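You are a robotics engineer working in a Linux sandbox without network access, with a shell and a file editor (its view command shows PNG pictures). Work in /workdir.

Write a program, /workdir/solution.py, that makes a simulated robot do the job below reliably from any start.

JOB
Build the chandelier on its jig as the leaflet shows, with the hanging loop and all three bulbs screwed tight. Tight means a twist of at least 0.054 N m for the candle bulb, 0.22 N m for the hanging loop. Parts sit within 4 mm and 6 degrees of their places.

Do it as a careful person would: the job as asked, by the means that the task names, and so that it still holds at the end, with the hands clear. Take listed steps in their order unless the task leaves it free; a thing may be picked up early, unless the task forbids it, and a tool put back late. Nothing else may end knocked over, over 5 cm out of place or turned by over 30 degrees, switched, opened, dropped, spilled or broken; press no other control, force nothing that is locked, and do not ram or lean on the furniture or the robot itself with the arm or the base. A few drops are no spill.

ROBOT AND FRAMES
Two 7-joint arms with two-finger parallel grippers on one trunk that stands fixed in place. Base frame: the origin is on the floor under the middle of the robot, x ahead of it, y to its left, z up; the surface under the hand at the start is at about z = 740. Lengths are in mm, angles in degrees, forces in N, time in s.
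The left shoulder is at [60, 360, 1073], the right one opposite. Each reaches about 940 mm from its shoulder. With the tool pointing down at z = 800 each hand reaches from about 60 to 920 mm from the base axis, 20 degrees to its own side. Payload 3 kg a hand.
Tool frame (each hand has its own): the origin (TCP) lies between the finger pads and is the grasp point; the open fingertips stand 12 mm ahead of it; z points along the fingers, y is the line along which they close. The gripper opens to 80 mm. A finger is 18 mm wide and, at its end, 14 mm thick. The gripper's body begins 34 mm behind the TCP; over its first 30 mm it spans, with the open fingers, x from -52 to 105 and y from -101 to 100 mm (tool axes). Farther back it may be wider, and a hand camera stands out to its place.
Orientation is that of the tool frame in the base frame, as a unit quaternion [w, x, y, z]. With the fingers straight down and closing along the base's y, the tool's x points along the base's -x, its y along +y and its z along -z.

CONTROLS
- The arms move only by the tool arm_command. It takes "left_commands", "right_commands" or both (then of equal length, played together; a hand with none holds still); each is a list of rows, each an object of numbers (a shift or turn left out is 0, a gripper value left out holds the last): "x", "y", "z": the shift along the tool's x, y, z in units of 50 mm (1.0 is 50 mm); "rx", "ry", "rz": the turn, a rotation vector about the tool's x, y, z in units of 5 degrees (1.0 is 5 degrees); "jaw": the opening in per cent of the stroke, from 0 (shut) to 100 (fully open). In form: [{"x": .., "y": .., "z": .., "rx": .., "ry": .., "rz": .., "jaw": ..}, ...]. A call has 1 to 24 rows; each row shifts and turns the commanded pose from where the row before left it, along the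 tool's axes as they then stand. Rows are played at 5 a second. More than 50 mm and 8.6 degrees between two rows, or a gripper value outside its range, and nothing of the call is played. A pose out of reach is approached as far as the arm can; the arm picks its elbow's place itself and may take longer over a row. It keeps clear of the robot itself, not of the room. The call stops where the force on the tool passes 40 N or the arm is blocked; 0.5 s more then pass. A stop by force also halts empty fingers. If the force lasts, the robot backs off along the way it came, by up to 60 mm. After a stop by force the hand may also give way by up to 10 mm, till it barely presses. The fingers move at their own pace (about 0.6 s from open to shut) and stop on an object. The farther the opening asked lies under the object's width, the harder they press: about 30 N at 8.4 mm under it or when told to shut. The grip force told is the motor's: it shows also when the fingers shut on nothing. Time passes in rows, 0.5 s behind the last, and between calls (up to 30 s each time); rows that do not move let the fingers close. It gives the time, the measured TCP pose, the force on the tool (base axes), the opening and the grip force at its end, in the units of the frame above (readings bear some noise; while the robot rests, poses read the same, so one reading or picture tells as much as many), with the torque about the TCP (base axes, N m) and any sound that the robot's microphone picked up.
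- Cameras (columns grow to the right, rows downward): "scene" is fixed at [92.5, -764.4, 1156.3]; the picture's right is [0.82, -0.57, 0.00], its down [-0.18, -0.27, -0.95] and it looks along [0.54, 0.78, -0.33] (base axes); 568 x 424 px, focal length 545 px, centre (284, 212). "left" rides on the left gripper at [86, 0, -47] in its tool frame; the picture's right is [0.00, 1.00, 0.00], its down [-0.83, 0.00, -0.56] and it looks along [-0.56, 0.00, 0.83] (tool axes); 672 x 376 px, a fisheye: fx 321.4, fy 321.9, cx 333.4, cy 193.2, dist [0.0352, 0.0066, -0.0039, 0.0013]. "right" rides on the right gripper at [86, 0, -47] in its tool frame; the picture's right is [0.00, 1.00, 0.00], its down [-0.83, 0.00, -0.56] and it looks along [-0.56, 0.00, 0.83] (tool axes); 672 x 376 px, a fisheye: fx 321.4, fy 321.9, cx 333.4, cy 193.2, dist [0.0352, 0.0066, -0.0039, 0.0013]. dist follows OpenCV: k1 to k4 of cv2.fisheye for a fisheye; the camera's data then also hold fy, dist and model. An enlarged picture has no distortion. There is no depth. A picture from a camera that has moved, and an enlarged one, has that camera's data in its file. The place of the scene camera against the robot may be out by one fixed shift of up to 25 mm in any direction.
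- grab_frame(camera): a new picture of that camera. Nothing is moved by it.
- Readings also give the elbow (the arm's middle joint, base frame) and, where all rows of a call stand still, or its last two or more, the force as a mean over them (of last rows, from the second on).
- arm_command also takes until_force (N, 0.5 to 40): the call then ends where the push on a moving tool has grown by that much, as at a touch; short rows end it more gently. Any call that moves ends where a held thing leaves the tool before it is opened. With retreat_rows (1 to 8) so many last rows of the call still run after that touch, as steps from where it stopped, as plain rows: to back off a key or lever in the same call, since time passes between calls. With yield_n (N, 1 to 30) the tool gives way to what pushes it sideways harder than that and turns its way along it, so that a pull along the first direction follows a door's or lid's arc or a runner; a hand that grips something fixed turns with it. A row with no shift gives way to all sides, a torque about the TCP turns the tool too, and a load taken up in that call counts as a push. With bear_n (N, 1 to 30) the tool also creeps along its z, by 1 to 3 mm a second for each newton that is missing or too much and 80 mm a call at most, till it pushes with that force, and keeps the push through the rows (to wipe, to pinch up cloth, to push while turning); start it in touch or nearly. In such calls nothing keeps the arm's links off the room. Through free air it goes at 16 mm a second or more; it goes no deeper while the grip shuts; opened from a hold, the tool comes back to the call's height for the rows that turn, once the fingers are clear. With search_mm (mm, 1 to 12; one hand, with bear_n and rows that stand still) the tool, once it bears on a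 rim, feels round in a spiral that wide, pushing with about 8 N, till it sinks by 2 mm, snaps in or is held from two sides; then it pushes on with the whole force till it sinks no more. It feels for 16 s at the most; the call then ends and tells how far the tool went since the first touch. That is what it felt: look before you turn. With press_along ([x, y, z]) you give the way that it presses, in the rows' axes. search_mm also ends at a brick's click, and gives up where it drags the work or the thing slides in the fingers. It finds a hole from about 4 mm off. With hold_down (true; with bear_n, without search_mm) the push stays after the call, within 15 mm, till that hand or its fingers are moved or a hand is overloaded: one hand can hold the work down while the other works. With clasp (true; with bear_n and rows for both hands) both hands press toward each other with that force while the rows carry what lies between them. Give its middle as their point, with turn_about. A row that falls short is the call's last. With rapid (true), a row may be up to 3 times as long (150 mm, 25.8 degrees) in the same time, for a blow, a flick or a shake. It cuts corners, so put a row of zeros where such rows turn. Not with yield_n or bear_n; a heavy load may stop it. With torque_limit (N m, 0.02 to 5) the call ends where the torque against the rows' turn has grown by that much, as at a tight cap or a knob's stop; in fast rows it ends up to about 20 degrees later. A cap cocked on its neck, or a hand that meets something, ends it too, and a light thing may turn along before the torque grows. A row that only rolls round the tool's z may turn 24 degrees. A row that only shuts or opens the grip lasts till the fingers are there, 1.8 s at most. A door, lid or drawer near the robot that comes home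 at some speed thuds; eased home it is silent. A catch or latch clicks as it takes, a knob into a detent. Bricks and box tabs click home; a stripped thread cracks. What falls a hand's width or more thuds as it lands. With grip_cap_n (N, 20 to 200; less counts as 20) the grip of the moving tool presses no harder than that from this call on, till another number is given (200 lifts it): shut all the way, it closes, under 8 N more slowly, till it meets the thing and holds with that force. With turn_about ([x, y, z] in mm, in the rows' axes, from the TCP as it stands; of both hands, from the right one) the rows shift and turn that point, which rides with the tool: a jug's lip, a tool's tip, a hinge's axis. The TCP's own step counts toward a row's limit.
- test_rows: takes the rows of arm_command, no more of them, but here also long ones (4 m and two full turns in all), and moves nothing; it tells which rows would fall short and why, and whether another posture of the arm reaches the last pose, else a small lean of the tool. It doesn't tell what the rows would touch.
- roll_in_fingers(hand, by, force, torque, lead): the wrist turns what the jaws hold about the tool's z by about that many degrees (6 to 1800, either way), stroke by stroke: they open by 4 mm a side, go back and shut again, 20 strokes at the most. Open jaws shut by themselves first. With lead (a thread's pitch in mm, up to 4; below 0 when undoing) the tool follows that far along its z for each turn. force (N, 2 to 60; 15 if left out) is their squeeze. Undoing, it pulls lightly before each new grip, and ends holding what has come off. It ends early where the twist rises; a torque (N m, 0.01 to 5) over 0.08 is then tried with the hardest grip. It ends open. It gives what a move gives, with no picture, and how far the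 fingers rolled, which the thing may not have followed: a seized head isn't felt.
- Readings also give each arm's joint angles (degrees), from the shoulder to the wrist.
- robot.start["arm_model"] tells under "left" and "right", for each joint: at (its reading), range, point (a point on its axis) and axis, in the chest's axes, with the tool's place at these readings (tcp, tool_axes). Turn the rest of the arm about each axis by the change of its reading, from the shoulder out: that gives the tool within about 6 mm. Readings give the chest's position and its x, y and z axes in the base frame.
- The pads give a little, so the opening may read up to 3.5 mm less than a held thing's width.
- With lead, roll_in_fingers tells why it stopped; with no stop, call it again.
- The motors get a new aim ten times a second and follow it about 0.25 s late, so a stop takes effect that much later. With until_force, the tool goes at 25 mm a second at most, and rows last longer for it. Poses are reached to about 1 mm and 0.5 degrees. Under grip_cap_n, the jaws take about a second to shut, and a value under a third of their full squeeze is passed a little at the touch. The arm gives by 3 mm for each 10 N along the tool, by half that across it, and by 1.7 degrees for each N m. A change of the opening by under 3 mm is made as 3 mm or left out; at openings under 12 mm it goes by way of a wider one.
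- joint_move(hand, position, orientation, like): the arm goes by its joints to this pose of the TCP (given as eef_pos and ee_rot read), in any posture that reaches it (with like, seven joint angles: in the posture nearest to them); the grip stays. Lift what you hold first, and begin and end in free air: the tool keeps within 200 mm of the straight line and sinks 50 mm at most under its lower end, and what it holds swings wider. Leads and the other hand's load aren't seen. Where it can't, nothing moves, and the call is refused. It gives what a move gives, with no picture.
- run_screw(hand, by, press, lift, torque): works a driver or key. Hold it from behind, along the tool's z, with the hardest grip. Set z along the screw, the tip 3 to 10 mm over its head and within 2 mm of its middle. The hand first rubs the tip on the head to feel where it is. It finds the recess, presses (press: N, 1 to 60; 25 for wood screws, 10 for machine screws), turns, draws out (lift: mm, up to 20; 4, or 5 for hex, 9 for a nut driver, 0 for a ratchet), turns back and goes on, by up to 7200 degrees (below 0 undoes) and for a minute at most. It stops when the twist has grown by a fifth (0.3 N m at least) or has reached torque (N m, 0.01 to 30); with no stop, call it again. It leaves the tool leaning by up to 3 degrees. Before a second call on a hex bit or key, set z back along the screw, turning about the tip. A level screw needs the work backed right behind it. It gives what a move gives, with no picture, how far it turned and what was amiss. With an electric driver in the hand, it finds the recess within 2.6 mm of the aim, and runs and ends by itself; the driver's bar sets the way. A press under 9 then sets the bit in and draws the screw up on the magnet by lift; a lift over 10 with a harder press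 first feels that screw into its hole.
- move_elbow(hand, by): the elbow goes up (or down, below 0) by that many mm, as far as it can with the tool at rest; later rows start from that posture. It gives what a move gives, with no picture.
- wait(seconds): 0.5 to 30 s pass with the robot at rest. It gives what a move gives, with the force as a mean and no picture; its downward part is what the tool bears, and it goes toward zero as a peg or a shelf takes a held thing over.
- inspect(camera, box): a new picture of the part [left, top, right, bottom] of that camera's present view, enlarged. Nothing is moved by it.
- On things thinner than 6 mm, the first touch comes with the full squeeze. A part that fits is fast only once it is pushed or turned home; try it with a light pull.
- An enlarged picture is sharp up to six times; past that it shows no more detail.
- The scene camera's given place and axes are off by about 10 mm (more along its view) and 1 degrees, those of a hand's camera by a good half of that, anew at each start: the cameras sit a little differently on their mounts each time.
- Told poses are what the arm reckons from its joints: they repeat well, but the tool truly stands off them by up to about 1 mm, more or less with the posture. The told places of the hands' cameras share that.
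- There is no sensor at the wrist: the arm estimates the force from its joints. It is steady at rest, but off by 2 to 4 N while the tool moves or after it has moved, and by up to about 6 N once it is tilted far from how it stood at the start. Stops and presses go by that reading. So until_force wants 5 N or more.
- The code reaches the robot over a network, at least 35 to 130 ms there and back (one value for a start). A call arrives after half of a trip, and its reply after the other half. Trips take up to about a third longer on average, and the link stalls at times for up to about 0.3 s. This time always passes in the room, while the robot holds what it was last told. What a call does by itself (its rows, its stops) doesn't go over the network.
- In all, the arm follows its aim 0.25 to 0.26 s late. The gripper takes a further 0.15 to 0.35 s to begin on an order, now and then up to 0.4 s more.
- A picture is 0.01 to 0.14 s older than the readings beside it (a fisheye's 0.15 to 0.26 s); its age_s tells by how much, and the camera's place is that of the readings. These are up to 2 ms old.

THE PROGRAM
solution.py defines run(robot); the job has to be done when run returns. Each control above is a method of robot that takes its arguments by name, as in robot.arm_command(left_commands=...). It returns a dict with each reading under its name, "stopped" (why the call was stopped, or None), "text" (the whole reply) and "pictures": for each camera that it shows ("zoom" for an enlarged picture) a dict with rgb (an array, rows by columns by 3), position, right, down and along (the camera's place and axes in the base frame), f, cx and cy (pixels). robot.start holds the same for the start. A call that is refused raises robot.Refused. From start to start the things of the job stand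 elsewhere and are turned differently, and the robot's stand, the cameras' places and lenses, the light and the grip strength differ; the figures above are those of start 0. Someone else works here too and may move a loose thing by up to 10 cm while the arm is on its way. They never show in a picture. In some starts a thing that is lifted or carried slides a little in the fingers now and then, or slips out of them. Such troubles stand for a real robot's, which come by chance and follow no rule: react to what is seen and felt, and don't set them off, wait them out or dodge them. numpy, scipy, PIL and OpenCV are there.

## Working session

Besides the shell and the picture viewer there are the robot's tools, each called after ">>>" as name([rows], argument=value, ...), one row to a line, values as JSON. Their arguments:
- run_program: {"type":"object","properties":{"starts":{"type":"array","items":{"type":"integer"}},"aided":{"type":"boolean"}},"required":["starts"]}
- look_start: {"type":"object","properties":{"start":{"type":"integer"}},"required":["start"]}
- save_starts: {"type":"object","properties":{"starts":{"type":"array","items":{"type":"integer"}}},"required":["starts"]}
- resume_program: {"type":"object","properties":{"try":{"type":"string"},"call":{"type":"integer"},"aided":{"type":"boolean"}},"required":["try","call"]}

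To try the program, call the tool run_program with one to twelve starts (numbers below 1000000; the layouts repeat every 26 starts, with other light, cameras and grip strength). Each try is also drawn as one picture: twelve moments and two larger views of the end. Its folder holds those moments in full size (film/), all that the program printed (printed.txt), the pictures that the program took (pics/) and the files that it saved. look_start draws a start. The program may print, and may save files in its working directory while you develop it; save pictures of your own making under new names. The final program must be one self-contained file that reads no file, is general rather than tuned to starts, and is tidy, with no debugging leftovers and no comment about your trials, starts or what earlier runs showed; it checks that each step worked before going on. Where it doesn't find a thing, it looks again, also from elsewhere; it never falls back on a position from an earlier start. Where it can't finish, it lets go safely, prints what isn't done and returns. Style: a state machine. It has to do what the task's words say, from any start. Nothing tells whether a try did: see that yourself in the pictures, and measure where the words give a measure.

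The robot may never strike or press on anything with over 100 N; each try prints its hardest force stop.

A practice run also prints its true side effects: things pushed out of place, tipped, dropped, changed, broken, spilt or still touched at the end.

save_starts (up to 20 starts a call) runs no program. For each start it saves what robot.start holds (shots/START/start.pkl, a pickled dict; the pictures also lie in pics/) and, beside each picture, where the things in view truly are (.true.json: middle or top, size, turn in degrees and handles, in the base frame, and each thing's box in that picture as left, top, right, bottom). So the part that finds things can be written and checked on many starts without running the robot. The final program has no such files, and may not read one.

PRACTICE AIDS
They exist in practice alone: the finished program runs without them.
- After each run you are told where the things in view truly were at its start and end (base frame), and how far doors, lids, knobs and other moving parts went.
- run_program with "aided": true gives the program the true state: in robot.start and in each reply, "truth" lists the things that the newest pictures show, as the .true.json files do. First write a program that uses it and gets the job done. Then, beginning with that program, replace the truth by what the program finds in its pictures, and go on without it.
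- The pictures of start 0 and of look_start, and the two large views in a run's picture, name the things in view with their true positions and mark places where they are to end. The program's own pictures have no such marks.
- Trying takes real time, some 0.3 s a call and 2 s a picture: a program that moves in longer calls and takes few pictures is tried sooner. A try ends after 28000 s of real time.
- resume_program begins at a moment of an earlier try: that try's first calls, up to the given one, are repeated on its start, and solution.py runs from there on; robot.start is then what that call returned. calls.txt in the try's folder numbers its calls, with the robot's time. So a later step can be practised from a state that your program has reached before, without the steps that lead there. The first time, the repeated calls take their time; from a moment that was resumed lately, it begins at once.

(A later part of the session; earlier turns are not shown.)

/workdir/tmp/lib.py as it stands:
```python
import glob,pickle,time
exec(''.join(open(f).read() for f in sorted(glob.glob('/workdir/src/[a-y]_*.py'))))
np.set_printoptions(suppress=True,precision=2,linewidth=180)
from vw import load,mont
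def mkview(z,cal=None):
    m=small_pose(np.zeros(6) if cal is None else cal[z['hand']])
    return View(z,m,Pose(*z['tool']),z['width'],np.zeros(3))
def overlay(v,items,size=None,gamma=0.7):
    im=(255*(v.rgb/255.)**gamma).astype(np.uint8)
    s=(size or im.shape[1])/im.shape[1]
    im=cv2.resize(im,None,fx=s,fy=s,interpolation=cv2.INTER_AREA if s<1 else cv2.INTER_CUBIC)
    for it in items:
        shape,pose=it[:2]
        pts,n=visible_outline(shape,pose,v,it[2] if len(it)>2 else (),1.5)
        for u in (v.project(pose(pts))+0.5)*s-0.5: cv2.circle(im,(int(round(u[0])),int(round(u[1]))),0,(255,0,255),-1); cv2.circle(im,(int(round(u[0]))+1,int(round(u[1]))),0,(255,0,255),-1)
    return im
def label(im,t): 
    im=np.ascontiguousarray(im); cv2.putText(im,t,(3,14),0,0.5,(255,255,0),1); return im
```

```bash
cd /workdir; cat src/b_shapes.py src/c_vision.py
```

```text
# ---------------------------------------------------------------------------------------------
# Shapes
# ---------------------------------------------------------------------------------------------

def dotted(a, b, spacing):
    count = max(1, round(np.linalg.norm(b - a) / spacing))
    points = a + np.outer((np.arange(count) + 0.5) / count, b - a)
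    return points, np.tile(unit(b - a), (count, 1))


def rim(polygon, spacing):
    """Points all round a polygon, its corners among them."""
    return np.concatenate([np.linspace(a, b, math.ceil(np.linalg.norm(b - a) / spacing), False)
                           for a, b in zip(polygon, np.roll(polygon, -1, 0))])


def circle(count):
    around = np.linspace(0, 2 * np.pi, count, False)
    return np.c_[np.cos(around), np.sin(around), 0 * around]


class Lathe:
    """A solid of revolution about z; its (radius, z) profile runs counter-clockwise."""
    CELL = 0.2

    def __init__(self, profile, creases=(), pose=None):
        self.profile = np.array(profile, float)
        self.creases = creases
        self.pose = pose or Pose()
        self.low = self.profile[:, 1].min() - 1
        cells = (self.profile - [0, self.low]) / self.CELL
        mask = np.zeros(cells.max(0).astype(int)[::-1] + 8, np.uint8)
        cv2.fillPoly(mask, [np.round(cells).astype(np.int32)], 1)
        self.mask = cv2.erode(mask, np.ones((5, 5), np.uint8)) > 0
        step = np.roll(self.profile, -1, 0) - self.profile
        self.normals = unit(np.c_[step[:, 1], -step[:, 0]])

    def contains(self, points):
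        row = ((points[..., 2] - self.low) / self.CELL + 0.5).astype(int)
        col = (np.hypot(points[..., 0], points[..., 1]) / self.CELL + 0.5).astype(int)
        rows, cols = self.mask.shape
        return self.mask[np.clip(row, 0, rows - 1), np.clip(col, 0, cols - 1)]

    def surface(self, spacing):
        return np.concatenate([r * circle(math.ceil(2 * np.pi * r / spacing) + 1) + UP * z
                               for r, z in rim(self.profile, spacing)])

    def outline(self, eye, spacing):
        """Points and tangents of the limbs and creases that face `eye`."""
        found = []
        reach, toward = math.hypot(eye[0], eye[1]), math.atan2(eye[1], eye[0])
        for i, (r, z) in enumerate(self.profile):
            r_next, z_next = self.profile[(i + 1) % len(self.profile)]
            nr, nz = self.normals[i]
            if abs(nr) * reach > 1e-6 and r + r_next > 0:
                cosine = (nr * r - nz * (eye[2] - z)) / (nr * reach)
                for side in (-1, 1) if abs(cosine) < 1 else ():
                    out = heading(math.degrees(toward + side * math.acos(cosine)))
                    found.append(dotted(out * r + UP * z, out * r_next + UP * z_next, spacing))
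            if r > 0:
                out = circle(max(8, int(2 * np.pi * r / spacing)))
                before, after = (n[0] * (out @ eye - r) + n[1] * (eye[2] - z) > 0
                                 for n in (self.normals[i - 1], self.normals[i]))
                out = out[before | after if i in self.creases else before ^ after]
                found.append((out * r + UP * z, np.cross(UP, out)))
        return found


class Prism:
    """A convex, counter-clockwise polygon drawn out along z."""

    def __init__(self, polygon, low, high, pose=None):
        self.polygon = np.array(polygon, float)
        self.low, self.high = low, high
        self.pose = pose or Pose()
        step = np.roll(self.polygon, -1, 0) - self.polygon
        self.normals = unit(np.c_[step[:, 1], -step[:, 0]])
        self.offsets = (self.normals * self.polygon).sum(1)

    def contains(self, points):
        within = (points[..., :2] @ self.normals.T < self.offsets - 0.4).all(-1)
        return within & (points[..., 2] > self.low + 0.4) & (points[..., 2] < self.high - 0.4)

    def surface(self, spacing):
        edge = rim(self.polygon, spacing)
        lines = [np.arange(low, high, spacing) for low, high in zip(edge.min(0), edge.max(0))]
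        face = np.stack(np.meshgrid(*lines), -1).reshape(-1, 2)
        face = face[(face @ self.normals.T < self.offsets - 1).all(1)]
        levels = np.linspace(self.low, self.high, math.ceil((self.high - self.low) / spacing) + 1)
        layers = [(edge, z) for z in levels] + [(face, self.low), (face, self.high)]
        return np.concatenate([np.c_[flat, np.full(len(flat), z)] for flat, z in layers])

    def outline(self, eye, spacing):
        found = []
        facing = self.normals @ eye[:2] > self.offsets
        for i, a in enumerate(self.polygon):
            b = self.polygon[(i + 1) % len(self.polygon)]
            if facing[i] != facing[i - 1]:
                found.append(dotted(vec(*a, self.low), vec(*a, self.high), spacing))
            for z, seen in ((self.low, eye[2] < self.low), (self.high, eye[2] > self.high)):
                if seen != facing[i]:
                    found.append(dotted(vec(*a, z), vec(*b, z), spacing))
        return found


class Shape:
    """Solids joined into one part. `bare` solids only hide things and give no edges."""

    def __init__(self, *solids, bare=(), clear=False):
        self.solids, self.bare, self.clear = solids, bare, clear
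        self.surfaces = {}
        points = self.surface(8)
        self.middle = (points.min(0) + points.max(0)) / 2
        self.radius = np.linalg.norm(points - self.middle, axis=1).max()

    def surface(self, spacing):
        if spacing not in self.surfaces:
            self.surfaces[spacing] = np.concatenate([solid.pose(solid.surface(spacing))
                                                     for solid in (*self.solids, *self.bare)])
        return self.surfaces[spacing]

    def hides(self, points):
        hidden = np.zeros(points.shape[:-1], bool)
        for solid in (*self.solids, *self.bare):
            hidden |= solid.contains(solid.pose.inverse()(points))
        return hidden

    def outline(self, eye, spacing):
        points, tangents = [], []
        for solid in self.solids:
            for p, t in solid.outline(solid.pose.inverse()(eye), spacing):
                points.append(solid.pose(p))
                tangents.append(t @ solid.pose.R.T)
        return np.concatenate(points), np.concatenate(tangents)


def tube(inner, outer, height, creases=(3,)):
    return Lathe([(inner, 0), (outer, 0), (outer, height), (inner, height)], creases)


def rod(a, b, radius):
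    a, b = np.array(a, float), np.array(b, float)
    length = np.linalg.norm(b - a)
    return Lathe([(0, 0), (radius, 0), (radius, length), (0, length)],
                 pose=Pose(a, aligning(UP, b - a)))


def block(x, y, z, pose=None):
    return Prism([(x[0], y[0]), (x[1], y[0]), (x[1], y[1]), (x[0], y[1])], *z, pose)


def torus(radius, thickness, pose):
    return Lathe(thickness * circle(12)[:, :2] + [radius, 0], pose=pose)


ALONG_X = Pose(R=[[0, 0, 1], [1, 0, 0], [0, 1, 0]])


def fingers(width):
    """The two fingers in the tool's frame."""
    edge = width / 2
    sections = ([(0, -9), (14, -9), (14, 10), (0, 10)],
                [(18, -27), (26, -27), (14, -9), (8, -9)],
                [(12, -45), (26, -45), (26, -27), (12, -27)])
    solids = []
    for section in sections:
        solids.append(Prism([(edge + y, z) for y, z in section], -10.5, 10.5, ALONG_X))
        solids.append(Prism([(-edge - y, z) for y, z in section[::-1]], -10.5, 10.5, ALONG_X))
    return Shape(*solids)


GRIPPER = Shape(
    Prism([(-34, -21), (-34, 21), (-50, 30), (-112, 33), (-112, -33), (-50, -30)], -103, 103,
          Pose(R=[[0, 1, 0], [0, 0, 1], [1, 0, 0]])),
    block((-53, -30), (-19, 19), (-83, -41)),
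    block((71, 109), (-15, 15), (-86, -43)),
    block((28, 80), (-13, 13), (-102, -68)),
    rod((0, 0, -250), (0, 0, -110), 47))

# The forearm's frame lies in the wrist; y points to the robot's middle and z away from the elbow.
FOREARM_LINK = Shape(
    rod((0, -60, 0), (0, 133, 0), 54),
    Prism([(-60, 0), (-60, -280), (70, -280), (120, -160), (133, 0)], -54, 54, ALONG_X))

# The frames of jig and hub lie on the table under the stem; that of any other part in its foot.
HUB_FOOT, NEST_TOP, HUB_TOP, STEM_TOP, POCKET_RADIUS = 30.0, 41.0, 58.0, 213.0, 24.0
ARM_SPAN, POST_TOP, POST_SEAT = 100.0, 110.0, 55.0

PLATE, NEST = block((-65, 65), (-75, 75), (0, 11)), rod((0, 0, 0), (0, 0, NEST_TOP), 50)
NEST_BLOCKS = [block((41.2, 49), (-15.3, 15.3), (HUB_FOOT, NEST_TOP), Pose(R=rot_z(60 * i)))
               for i in range(6)]
HEXAGON = Prism([46.19 * heading(30 + 60 * i)[:2] for i in range(6)], HUB_FOOT, HUB_TOP)
STEM = Lathe([(0, HUB_TOP), (5, HUB_TOP), (5, STEM_TOP - 17), (4.8, STEM_TOP - 16),
              (4.8, STEM_TOP - 0.8), (4, STEM_TOP), (0, STEM_TOP)])
POST = Lathe([(0, 42), (4, 42), (13, 50), (13, POST_SEAT), (8.9, POST_SEAT), (8.9, 95.7),
              (8.9, 108), (7.9, POST_TOP), (6.7, POST_TOP), (6.7, 98), (0, 98)], (5, 8))
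PEG = block((-ARM_SPAN - 7, -ARM_SPAN + 7), (-7, 7), (15, 48))
ARM_BENDS = ([(0, 44), (0, 20)], [(-16, 5), (-38, 5)], [(-51, 14), (-65, 34)],
             [(-76, 41), (-93, 41)])

SHAPES = {
    "jig": Shape(PLATE, *NEST_BLOCKS, bare=(rod((0, 0, 0), (0, 0, HUB_FOOT + 1), 52),)),
    "jig with hub": Shape(PLATE, HEXAGON, STEM, bare=(NEST,)),
    "hub in jig": Shape(HEXAGON, STEM, bare=(NEST,)),
    "hub": Shape(HEXAGON, STEM),
    "rack": Shape(block((-117, -83), (-97, 97), (0, 38)), block((-38, -18), (-97, 97), (0, 8))),
    "strip": Shape(block((-20, 20), (-95, 95), (0, 15))),
    "leaflet": Shape(block((0, 2), (-210, 210), (4, 305), Pose(R=rot_y(29.5)))),
    "arm": Shape(POST, PEG, *(rod((a[0], 0, a[1]), (b[0], 0, b[1]), 4.2) for a, b in ARM_BENDS)),
    "cover": Shape(Lathe([(5.5, 0), (41, 0), (41, 1.7), (35, 8.4), (24, 13.9), (12, 16.4), (12, 30),
                          (5.5, 30)], (6, 7))),
    "column": Shape(tube(5.5, 11, 75)),
    "collar": Shape(Lathe([(6.5, 0), (10, 0), (15, 3), (18, 8), (18, 16), (15, 21), (10, 24),
                           (6.5, 24)], (7,))),
    "loop": Shape(Lathe([(6.6, 0), (13, 0), (13, 14.2), (11, 18.2), (0, 18.2), (0, 13), (5.3, 13),
                         (5.3, 1.3)], (0, 1, 7)), torus(14, 3, Pose((0, 0, 33.4), rot_y(90)))),
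    "cup": Shape(Lathe([(9.4, 0), (29, 0), (30, 1), (30, 13.8), (29.8, 13.8), (27.8, 3.4),
                        (9.4, 3.4)], (3, 6))),
    "sleeve": Shape(Lathe([(9.3, 0), (12.5, 0), (12.5, 51), (10.3, 51), (9.3, 50)], (2, 4))),
    "bulb": Shape(Lathe([(0, 0), (3, 0), (5.3, 2), (5.3, 14), (6.6, 14), (9.3, 20), (14, 29),
                         (16, 36.5), (16, 47), (13.3, 56), (7.5, 62), (2, 64), (0, 64)], (1,))),
    "shade": Shape(Lathe([(0, 0), (27, 0), (27, 110), (0, 110)]), clear=True),
}


# ---------------------------------------------------------------------------------------------
# Pictures and outline fitting
# ---------------------------------------------------------------------------------------------

def sample(image, uv):
    """The picture's values at any array of (column, row) places."""
    flat = uv.reshape(-1, 2).astype(np.float32)
    padded = np.concatenate([flat, np.zeros((-len(flat) % 1024, 2), np.float32)])
    values = cv2.remap(image, padded.reshape(-1, 1024, 2), None, cv2.INTER_LINEAR,
                       borderMode=cv2.BORDER_REPLICATE)
    return values.reshape(-1, *image.shape[2:])[:len(flat)].reshape(uv.shape[:-1] + image.shape[2:])


# Each material's test on the logarithms of brightness, yellowness and redness.
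MATERIALS = {
    "black": lambda bright, yellow, red: (bright < -0.8) & (yellow < 0.3),
    "brass": lambda bright, yellow, red: yellow > 0.36,
    "wood": lambda bright, yellow, red: (yellow > 0.14) & (red > 0.05),
    "cream": lambda bright, yellow, red: (abs(yellow - 0.13) < 0.095) & (red < 0.1) & (bright > -1),
    "white": lambda bright, yellow, red: bright > 0.05,
}


def shrunk(data, scale):
    """A picture and its camera's data at a smaller scale."""
    rgb = cv2.resize(data["rgb"], None, fx=scale, fy=scale, interpolation=cv2.INTER_AREA)
    cx, cy = ((data[key] + 0.5) * scale - 0.5 for key in ("cx", "cy"))
    return dict(data, rgb=rgb, f=data["f"] * scale, cx=cx, cy=cy)


class Lens:
    """A pinhole or fisheye camera at a pose."""

    def __init__(self, data, pose):
        self.data, self.pose = data, pose
        self.f = data["f"]
        self.size = vec(data["rgb"].shape[1], data["rgb"].shape[0])

    def project(self, points):
        local = self.pose.inverse()(points)
        off = np.maximum(np.hypot(local[..., 0], local[..., 1]), 1e-9)
        if self.data.get("model") == "fisheye":
            angle = np.arctan2(off, local[..., 2])
            scale = angle * np.polyval([*self.data["dist"][::-1], 1], angle ** 2) / off
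        else:
            scale = 1 / np.maximum(local[..., 2], 1e-3)
        focal = vec(self.f, self.data.get("fy", self.f))
        return local[..., :2] * scale[..., None] * focal + vec(self.data["cx"], self.data["cy"])

    def shows(self, uv, margin=3):
        return ((uv > margin) & (uv < self.size - 1 - margin)).all(-1)


class View(Lens):
    """A hand camera's picture, with the camera's corrected pose and the tool's pose."""

    def __init__(self, data, mount, tool, width, bias):
        axes = np.array([data["right"], data["down"], data["along"]]).T
        self.told = Pose(data["position"] - bias, Rotation.from_matrix(axes).as_matrix())
        super().__init__(data, self.told * mount)
        self.rgb, self.tool, self.fingers = data["rgb"], tool, fingers(width)
        self.masks = {}

    @lru_cache(maxsize=16)
    def gradients(self, blur):
        """Slopes of brightness and of two colour differences, in units of a clear edge."""
        red, green, blue = np.sqrt(self.rgb.astype(np.float32) + 6).transpose(2, 0, 1)
        layers = np.dstack([(red + green + blue) / 3, 1.5 * (red + green - 2 * blue),
                            1.5 * (red - green)])
        layers = cv2.GaussianBlur(layers, (0, 0), blur)
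        slopes = np.stack([cv2.Sobel(layers, cv2.CV_32F, *order, scale=1 / 8)
                           for order in ((1, 0), (0, 1))])
        noise = np.median(np.abs(slopes[:, ::4, ::4]), axis=(0, 1, 2))
        slopes /= 6 * noise + 0.03 / blur
        return slopes

    def shows_material(self, material, uv):
        """Whether a material's colour, judged against the table's, is seen near these places."""
        if material not in self.masks:
            small = cv2.resize(self.rgb, None, fx=0.25, fy=0.25, interpolation=cv2.INTER_AREA)
            small = cv2.morphologyEx(cv2.blur(small, (3, 3)), cv2.MORPH_CLOSE, np.ones((15, 15)))
            table = cv2.resize(cv2.medianBlur(small, 25), self.rgb.shape[1::-1])
            ratio = (cv2.GaussianBlur(self.rgb, (0, 0), 1.5) + 6.0) / (table + 6.0)
            red, green, blue = np.log(ratio).transpose(2, 0, 1)
            mask = MATERIALS[material](green, green - blue, red - green).astype(np.uint8)
            self.masks[material] = cv2.dilate(cv2.erode(mask, np.ones((3, 3))), np.ones((13, 13)))
        return sample(self.masks[material], uv) > 0

    def edge_strength(self, uv, normals, blur):
        """How clearly an edge with these normals passes through these places (0 upward)."""
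        across, down = (sample(slope, uv) for slope in self.gradients(blur))
        nx, ny = normals[..., :1], normals[..., 1:]
        over = np.linalg.norm(across * nx + down * ny, axis=-1)
        along = np.linalg.norm(across * ny - down * nx, axis=-1)
        return np.maximum(over - 1.5 * np.maximum(along - 0.4, 0), 0)


SIGHT_STEPS = np.r_[0:12:0.6, 12:60:1.2, 60:250:4.0]
FINGER_STEPS = np.arange(70, 135, 2.0)
Fit = namedtuple("Fit", "pose score")


def score_of(fit):
    return fit.score


def picture_normals(view, pose, points, tangents):
    ends = view.project(pose([points, points + 0.1 * tangents]))
    return unit(ends[1] - ends[0])[:, ::-1] * (1, -1)


def visible_outline(shape, pose, view, others=(), spacing=1.0):
    """Outline points that the view shows, in the shape's frame, and their picture normals."""
    points, tangents = shape.outline(pose.inverse()(view.pose.p), spacing)
    world = pose(points)
    uv = view.project(world)
    keep = view.shows(uv, 6)
    toward = unit(view.pose.p - world)
    sight = world[:, None] + toward[:, None] * SIGHT_STEPS[:, None]
    for other, at in ((shape, pose), *others):
        offset = at(other.middle) - world
        along = np.clip((offset * toward).sum(1, keepdims=True), 0, None)
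        near = keep & (np.linalg.norm(offset - along * toward, axis=1) < other.radius)
        if not other.clear and near.any():
            keep[near] = ~other.hides(at.inverse()(sight[near])).any(1)
    near_hand = view.pose.p - toward[:, None] * FINGER_STEPS[:, None]
    nearer = FINGER_STEPS < np.linalg.norm(world - view.pose.p, axis=1)[:, None] + 2
    keep &= ~(view.fingers.hides(view.tool.inverse()(near_hand)) & nearer).any(1)
    return points[keep], picture_normals(view, pose, points[keep], tangents[keep])


def best_shift(view, uv, normals, reach):
    """The shift in the picture, up to `reach` pixels, that lays the outline on most edges."""
    step = 1.5 if reach < 14 else 3.0 if reach < 60 else 4.5
    line = np.arange(-math.ceil(reach / step), math.ceil(reach / step) + 1) * step
    shifts = np.stack(np.meshgrid(line, line), -1).reshape(-1, 2)
    shifts = shifts[np.hypot(*shifts.T) <= reach + step]
    some = slice(None, None, max(1, len(uv) // 130))
    strength = view.edge_strength(uv[some] + shifts[:, None], normals[some], step * 0.7)
    score = (strength / (strength + 1.5)).mean(1)
    return shifts[np.argmax(score * (1 - 0.15 * (np.hypot(*shifts.T) / reach) ** 2))]


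def nearest_edges(view, uv, normals, reach):
    """For each outline point the distance along its normal to the best edge, and its weight."""
    blur = 1.2 if reach < 6 else 2.1
    offsets = np.arange(-reach, reach + 0.1, 0.5)
    places = uv[:, None] + normals[:, None] * offsets[:, None]
    strength = view.edge_strength(places, normals[:, None], blur)
    peak = (strength[:, 1:-1] >= strength[:, :-2]) & (strength[:, 1:-1] > strength[:, 2:])
    merit = peak * strength[:, 1:-1] / (strength[:, 1:-1] + 1.5)
    best = np.argmax(merit * np.exp(-0.7 * (offsets[1:-1] / reach) ** 2), axis=1)
    rows = np.arange(len(uv))
    left, middle, right = (strength[rows, best + i] for i in range(3))
    between = 0.25 * (left - right) / np.minimum(left - 2 * middle + right, -1e-6)
    weight = peak[rows, best] * middle ** 2 / (middle ** 2 + 1.0)
    return offsets[best + 1] + np.clip(between, -0.5, 0.5), weight


def fit_shape(shape, views, guess, spread, frame=None, others=(), search=0.0):
    """Moves `guess` until the shape's outline lies on the edges in the views.

    `spread` holds the expected errors: shifts along and turns about the axes of `frame`.
    `search` is how far off (mm) the guess may be in the first view. The score is the share of
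    the outline that found an edge.
    """
    frame = frame or Pose(guess.p)
    spread = np.maximum(np.array(spread, float), 1e-3)
    local = frame.inverse() * guess
    change = np.zeros(6)

    def pose_at(six):
        return frame * small_pose(six) * local

    def slopes(view, points):
        uv = view.project(pose_at(change)(points))
        return uv, np.stack([(view.project(pose_at(change + 0.01 * e)(points)) - uv) / 0.01
                             for e in np.eye(6)], -1)

    def solve(rows, targets, weights):
        normal = rows.T @ (rows * weights[:, None]) + np.diag(spread ** -2.0)
        return np.linalg.solve(normal, rows.T @ (targets * weights) - change / spread ** 2)

    def outlines():
        seen = []
        for view in views:
            pixel = np.linalg.norm(view.pose.p - guess.p) / view.f
            points, normals = visible_outline(shape, pose_at(change), view, others,
                                              max(0.7, 2.5 * pixel))
            if len(points) >= 12:
                seen.append((view, points, normals, pixel))
        return seen

    if search:
        for view, points, normals, pixel in outlines()[:1]:
            uv, slope = slopes(view, points)
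            shift = best_shift(view, uv, normals, search / pixel)
            change += solve(slope.mean(0), shift, np.ones(2))
    score = 0.0
    for round_, reach in enumerate((9, 7, 5, 4, 3, 3, 2.5)):
        if round_ in (0, 2, 5):
            seen = outlines()
        if not seen:
            return Fit(guess, 0.0)
        rows, gaps, weights = [], [], []
        for view, points, normals, pixel in seen:
            uv, slope = slopes(view, points)
            gap, weight = nearest_edges(view, uv, normals, reach if pixel < 0.6 else 2 + reach / 5)
            rows.append(np.einsum("nij,ni->nj", slope, normals))
            gaps.append(gap)
            weights.append(weight)
        rows, gaps, weights = (np.concatenate(x) for x in (rows, gaps, weights))
        step = np.zeros(6)
        for _ in range(4):
            agree = 1 / (1 + ((gaps - rows @ step) / (0.35 * reach)) ** 2)
            step = solve(rows, gaps, 0.1 * weights * agree ** 2)
        change += step
        score = float(np.mean(weights * np.exp(-0.5 * ((gaps - rows @ step) / 1.3) ** 2)))
    return Fit(pose_at(change), score)


class Match:
    """The best fit so far of a thing's shape to some views, out of several guesses."""

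    def __init__(self, thing, views, others, frame=None):
        self.shape, self.views, self.others, self.frame = thing.shape, views, others, frame
        self.pose, self.score, self.merit = thing.pose, 0.0, 0.0

    def attempt(self, guesses, spread, search, handicap=0.0, enough=1.0):
        """Tries the guesses until the score is enough; to count they must make up the handicap."""
        for guess in guesses:
            if self.score >= enough:
                break
            frame = self.frame or Pose(guess(self.shape.middle))
            fit = fit_shape(self.shape, self.views, guess, spread, frame, self.others, search)
            if fit.score - handicap > self.merit:
                self.pose, self.score, self.merit = fit.pose, fit.score, fit.score - handicap
        return self


def nearest_views(views, point, count):
    """The views that show the point from nearest by; those with it near their edge come later."""
    def remoteness(view):
        return np.linalg.norm(view.pose.p - point) + 120 * (not view.shows(view.project(point), 25))

    return sorted((view for view in views if view.shows(view.project(point), -25)),
                  key=remoteness)[:count]


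@lru_cache(maxsize=2000)
def rough_outline(shape, direction, spacing):
    """The outline points and tangents that are seen from about this direction."""
    eye = shape.middle + 400 * unit(direction)
    points, tangents = shape.outline(eye, spacing)
    sight = points[:, None] + unit(eye - points)[:, None] * SIGHT_STEPS[:, None]
    keep = ~shape.hides(sight).any(1)
    return points[keep], tangents[keep]


def scan(shape, rests, places, views, step):
    """For each way of resting and each place, the share of the outline that lies on edges."""
    scores = np.zeros((len(rests), len(places)))
    tiles = np.unique(places[:, :2] // 80, axis=0, return_inverse=True)[1].ravel()
    for tile in np.unique(tiles):
        here = places[tiles == tile]
        middle = here.mean(0)
        nearest = nearest_views(views, middle, 6)
        for i, rest in enumerate(rests):
            found, sought, pose = 0.0, 20.0, rest.shifted(middle)
            for view in nearest:
                eye = pose.inverse()(view.pose.p) - shape.middle
                points, tangents = rough_outline(shape, tuple(np.round(8 * unit(eye))), 1.5 * step)
                uv = view.project(rest(points) + here[:, None])
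                blur = 0.6 * max(2, round(step * view.f / np.linalg.norm(view.pose.p - middle)))
                normals = picture_normals(view, pose, points, tangents)
                strength = view.edge_strength(uv, normals, blur)
                shown = view.shows(uv, 6)
                found += (shown * strength / (strength + 1.5)).sum(1)
                sought += shown.sum(1)
                if view is not nearest[0] and (found + 5 < 0.18 * sought).all():
                    break
            scores[i, tiles == tile] = found / sought
    return scores
```

```bash
cd /workdir; cat src/d_arm.py | sed -n 95,300p; cat tmp/show.py | head -40
```

```text
        tool, least, postures = self.chain(angles)[0], min(8, self.slack(angles)), []
        for swivel in np.linspace(angles[2], 0, int(abs(angles[2]) / 2))[1:]:
            before, angles = angles, self.reaching(angles, tool, swivel)
            if self.slack(angles) < least or abs(angles - before).max() > LONGEST_HOP:
                break
            postures.append(angles)
        return postures

    def follows(self, angles, steps):
        """The angles at the end of the steps, with the elbow raised after each leg, or None."""
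        while steps:
            leg = self.leg(angles, steps)
            if not leg:
                return None
            angles, steps = [*leg, *self.raising(leg[-1])][-1], steps[len(leg):]
        return angles


class Arm:
    """One arm with its gripper and its camera. Both arms share the latest readings."""

    def __init__(self, robot, name, readings):
        self.robot, self.name, self.readings = robot, name, readings
        self.side = 1 if name == "left" else -1
        chest = Pose(readings["chest position"], np.array(readings["chest axes"]).T)
        self.linkage = Linkage(readings["arm_model"][name], chest)
        self.shoulder = self.linkage.points[0]
        self.fisheye = readings["pictures"][name]
        self.mount, self.bias = Pose(), np.zeros(3)
        self.aim = self.pose
        self.load = self.grip = self.held_width = None
        self.parked = self.calibrated = False
        self.lane = (-np.inf, np.inf)
        self.trying, self.failures = None, []

    def read(self, what):
        return np.array(self.readings[f"{self.name}_{what}"], float)

    @property
    def pose(self):
        w, x, y, z = self.read("ee_rot")
        return Pose(self.read("eef_pos") - self.bias, Rotation.from_quat([x, y, z, w]).as_matrix())

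    @property
    def angles(self):
        return self.read("joint angles")

    @property
    def width(self):
        return float(self.read("grip_width"))

    def take(self, part):
        self.load, self.grip, self.held_width = part, self.pose.inverse() * part.pose, self.width

    def squeezes(self):
        return self.read("finger_force") > 5

    def holds(self):
        return self.squeezes() and self.width > max(self.held_width - 8, 0.5 * self.held_width)

    def surface(self):
        """Points on the gripper and on what it holds, in the tool's frame."""
        held = [self.grip(self.load.shape.surface(6))] if self.load else []
        return np.concatenate([hand_surface(round(self.width)), *held])

    def posture(self, places, rotations):
        """How the arm stands, elbow up, for arrays of tool places and orientations."""
        along = rotations[:, :, 2]
        flange = places - HAND_LENGTH * along
        back = across(self.shoulder - flange, along)
        for _ in range(5):
            wrist = flange + WRIST_OFFSET * back
            span = np.linalg.norm(wrist - self.shoulder, axis=1, keepdims=True)
            out = (wrist - self.shoulder) / span
            upward = across(UP, out)
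            foot = (UPPER_ARM ** 2 - FOREARM ** 2 + span ** 2) / (2 * span)
            rise = np.sqrt(np.maximum(UPPER_ARM ** 2 - foot ** 2, 0))
            elbow = self.shoulder + foot * out + rise * upward
            line = unit(wrist - elbow)
            forearm = 0.978 * line - 0.21 * across(upward, line)
            back = across(0.25 * back - forearm, along)
        bend = np.degrees(np.arctan2(-(forearm * back).sum(1), (forearm * along).sum(1)))
        x, y = ((back * rotations[:, :, i]).sum(1) for i in (0, 1))
        roll = wrap(self.side * np.degrees(np.arctan2(y, x)) + 45) - 45
        hinge = self.side * np.cross(back, along)
        axes = np.stack([np.cross(hinge, forearm), hinge, forearm], 1)
        return Posture(elbow, wrist, axes, span[:, 0], bend, roll)

    def strain(self, poses):
        """For each tool pose a cost that grows toward the joints' limits.

        At their very edge it is too high to plan with, yet finite; past them it is infinite.
        """
        elbow, _, _, span, bend, roll = self.posture(*stack(poses))
        slack = np.min([(FULL_SPAN - span) / 25, (span - 230) / 60,
                        (self.linkage.wall - elbow[:, 1]) / 20,
                        (bend - 5) / 15, (165 - bend) / 20,
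                        (roll - ROLL_RANGE[0]) / 15, (ROLL_RANGE[1] - roll) / 15], 0)
        return np.select([slack < -0.12, slack < 0], [np.inf, 1000.0],
                         3 * np.exp(-np.abs(slack)) + span / 1000)

    def misgivings(self, poses):
        """For each tool pose a cost for being like those at which a step has failed."""
        places, rotations = stack(poses)
        return sum(6.0 * ((np.linalg.norm(places - failed.p, axis=1) < 25)
                          & ((rotations * failed.R).sum((1, 2)) > 2.8)) for failed in self.failures)

    def call(self, control, **arguments):
        reply = getattr(self.robot, control)(**arguments)
        self.readings.update({key: value for key, value in reply.items() if key != "pictures"})
        return reply

    def rows(self, waypoints, shift, swing):
        poses = [self.aim, *steps_along(self.aim, waypoints, shift, swing)]
        steps = [before.inverse() * after for before, after in zip(poses, poses[1:])]
        return [dict(zip(ROW_KEYS, np.r_[step.p / 50, turn_of(step.R) / 5].tolist()))
                for step in steps]

    def play(self, rows, **options):
        """Plays rows; returns why they were stopped, if they were."""
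        for first in range(0, len(rows), 24):
            commands = {f"{self.name}_commands": rows[first:first + 24]}
            stopped = self.call("arm_command", **commands, **options)["stopped"]
            if stopped:
                return stopped
        return None

    def reaches(self, waypoints):
        rows = self.rows(waypoints, 1000.0, 40.0)
        if len(rows) > 24:
            rows = self.rows(waypoints[::-math.ceil(len(rows) / 20)][::-1], 1000.0, 60.0)
        reply = self.robot.test_rows(**{f"{self.name}_commands": rows})
        return "fall short" not in reply["text"]

    def feel(self, *waypoints, shift=45.0, swing=8.0, **options):
        """Moves through the waypoints; returns why the move was stopped, if it was."""
        stopped = self.play(self.rows(waypoints, shift, swing), **options)
        strayed = np.linalg.norm(self.pose.p - waypoints[-1].p) > 3
        twisted = np.linalg.norm(turn_of(self.pose.R @ waypoints[-1].R.T)) > 2
        self.aim = self.pose if stopped or strayed or twisted else waypoints[-1]
        return stopped

    def move(self, *waypoints, **options):
        """Moves through the waypoints, and makes sure that the last one is reached."""
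        for way in (waypoints, waypoints[-1:]):
            stopped = self.feel(*way, **options)
            error = np.linalg.norm(self.pose.p - way[-1].p)
            if stopped or error > 15:
                break
            if error < 6:
                return
        raise StepFailed(f"the {self.name} arm did not get through: {stopped or 'out of reach'}")

    def move_joints(self, postures):
        """Goes through these joint angles, in short hops."""
        error = self.pose * self.linkage.chain(self.angles)[0].inverse()
        for angles in hops_along(self.angles, postures):
            pose = error * self.linkage.chain(angles)[0]
            x, y, z, w = Rotation.from_matrix(pose.R).as_quat().tolist()
            self.call("joint_move", hand=self.name, position=(pose.p + self.bias).tolist(),
                      orientation=[w, x, y, z], like=angles.tolist())
            self.aim = self.pose

    def follow(self, steps):
        """Takes the steps leg by leg, and raises the elbow after each leg where that is allowed."""
        while steps:
            count = len(self.linkage.leg(self.angles, steps))
            if not count:
                raise StepFailed(f"the {self.name} arm is at the end of its reach")
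            self.move(*steps[:count])
            steps = steps[count:]
            with suppress(self.robot.Refused):
                self.move_joints(self.linkage.raising(self.angles))

    def settle(self, seconds=0.5):
        self.call("wait", seconds=seconds)

    def jaw(self, width, **options):
        self.play([{"jaw": float(np.clip(100 * width / STROKE, 0, 100))}], **options)

    def shut_on(self, width):
        """Shuts the fingers; tells whether they have got something of this width."""
        for _ in range(3):
            self.jaw(0)
            if self.squeezes():
                return abs(self.width + 1 - width) < 4.5
        return False

    def view(self, data):
        return View(data, self.mount, self.pose, self.width, self.bias)

    def frame(self):
        return self.view(self.call("grab_frame", camera=self.name)["pictures"][self.name])

    def zoom(self, points, margin):
        """An enlarged picture of these points and of `margin` mm around them."""
        lens = Lens(self.fisheye, self.pose * CAMERA * self.mount)
        uv = lens.project(points)
        distance = np.linalg.norm(np.mean(points, 0) - lens.pose.p)
        border = margin * lens.f / distance
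        middle = (uv.min(0) + uv.max(0)) / 2
        half = np.maximum((uv.max(0) - uv.min(0)) / 2 + border, 30)
        low, high = np.clip(middle - half, 0, lens.size - 40), np.clip(middle + half, 40, lens.size)
        box = [int(value) for value in (*low, *high)]
        data = self.call("inspect", camera=self.name, box=box)["pictures"]["zoom"]
        return self.view(shrunk(data, min(1.0, PIXELS_PER_MM * distance / data["f"])))
import sys
from lib import *
def shrunk(data,scale):
    if scale>=1: return data
    rgb=cv2.resize(data['rgb'],None,fx=scale,fy=scale,interpolation=cv2.INTER_AREA)
    return dict(data,rgb=rgb,f=data['f']*scale,cx=(data['cx']+.5)*scale-.5,cy=(data['cy']+.5)*scale-.5)
def loadv(run,n,point=None,res=5):
    z=pickle.load(open('/workdir/runs/%s/v%04d.pkl'%(run,n),'rb')); z['rgb']=cv2.imdecode(z['jpg'],1)[:,:,::-1].copy()
    if point is not None: z=shrunk(z,res*np.linalg.norm(z['position']-point)/z['f'])
    v=View(z,Pose(*z['mount']),Pose(*z['tool']),z['width'],z.get('bias',np.zeros(3))); v.n=n; return v
def show(run,ns,cols=3,size=500,out='/workdir/tmp/a.png',fit=True):
    try: F=pickle.load(open('/workdir/runs/%s/fits.pkl'%run,'rb'))
    except Exception: F=[]
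    ims=[]
    for n in ns:
        v=loadv(run,n)
        items={}
        for f in F:
            if n in f[1] and f[0] in SHAPES and fit: items[(f[0],tuple((f[3][0]/15).round()))]=(SHAPES[f[0]],Pose(*f[3]))
        s=size*v.rgb.shape[1]/max(v.rgb.shape[:2])
        ims.append(label(overlay(v,list(items.values()),s),str(n)))
    mont(ims,cols,out)
if __name__=='__main__':
    a=sys.argv
    show(a[1],[int(x) for x in a[4:] if x!='-'],int(a[2]),int(a[3]),fit='-' not in a)
```

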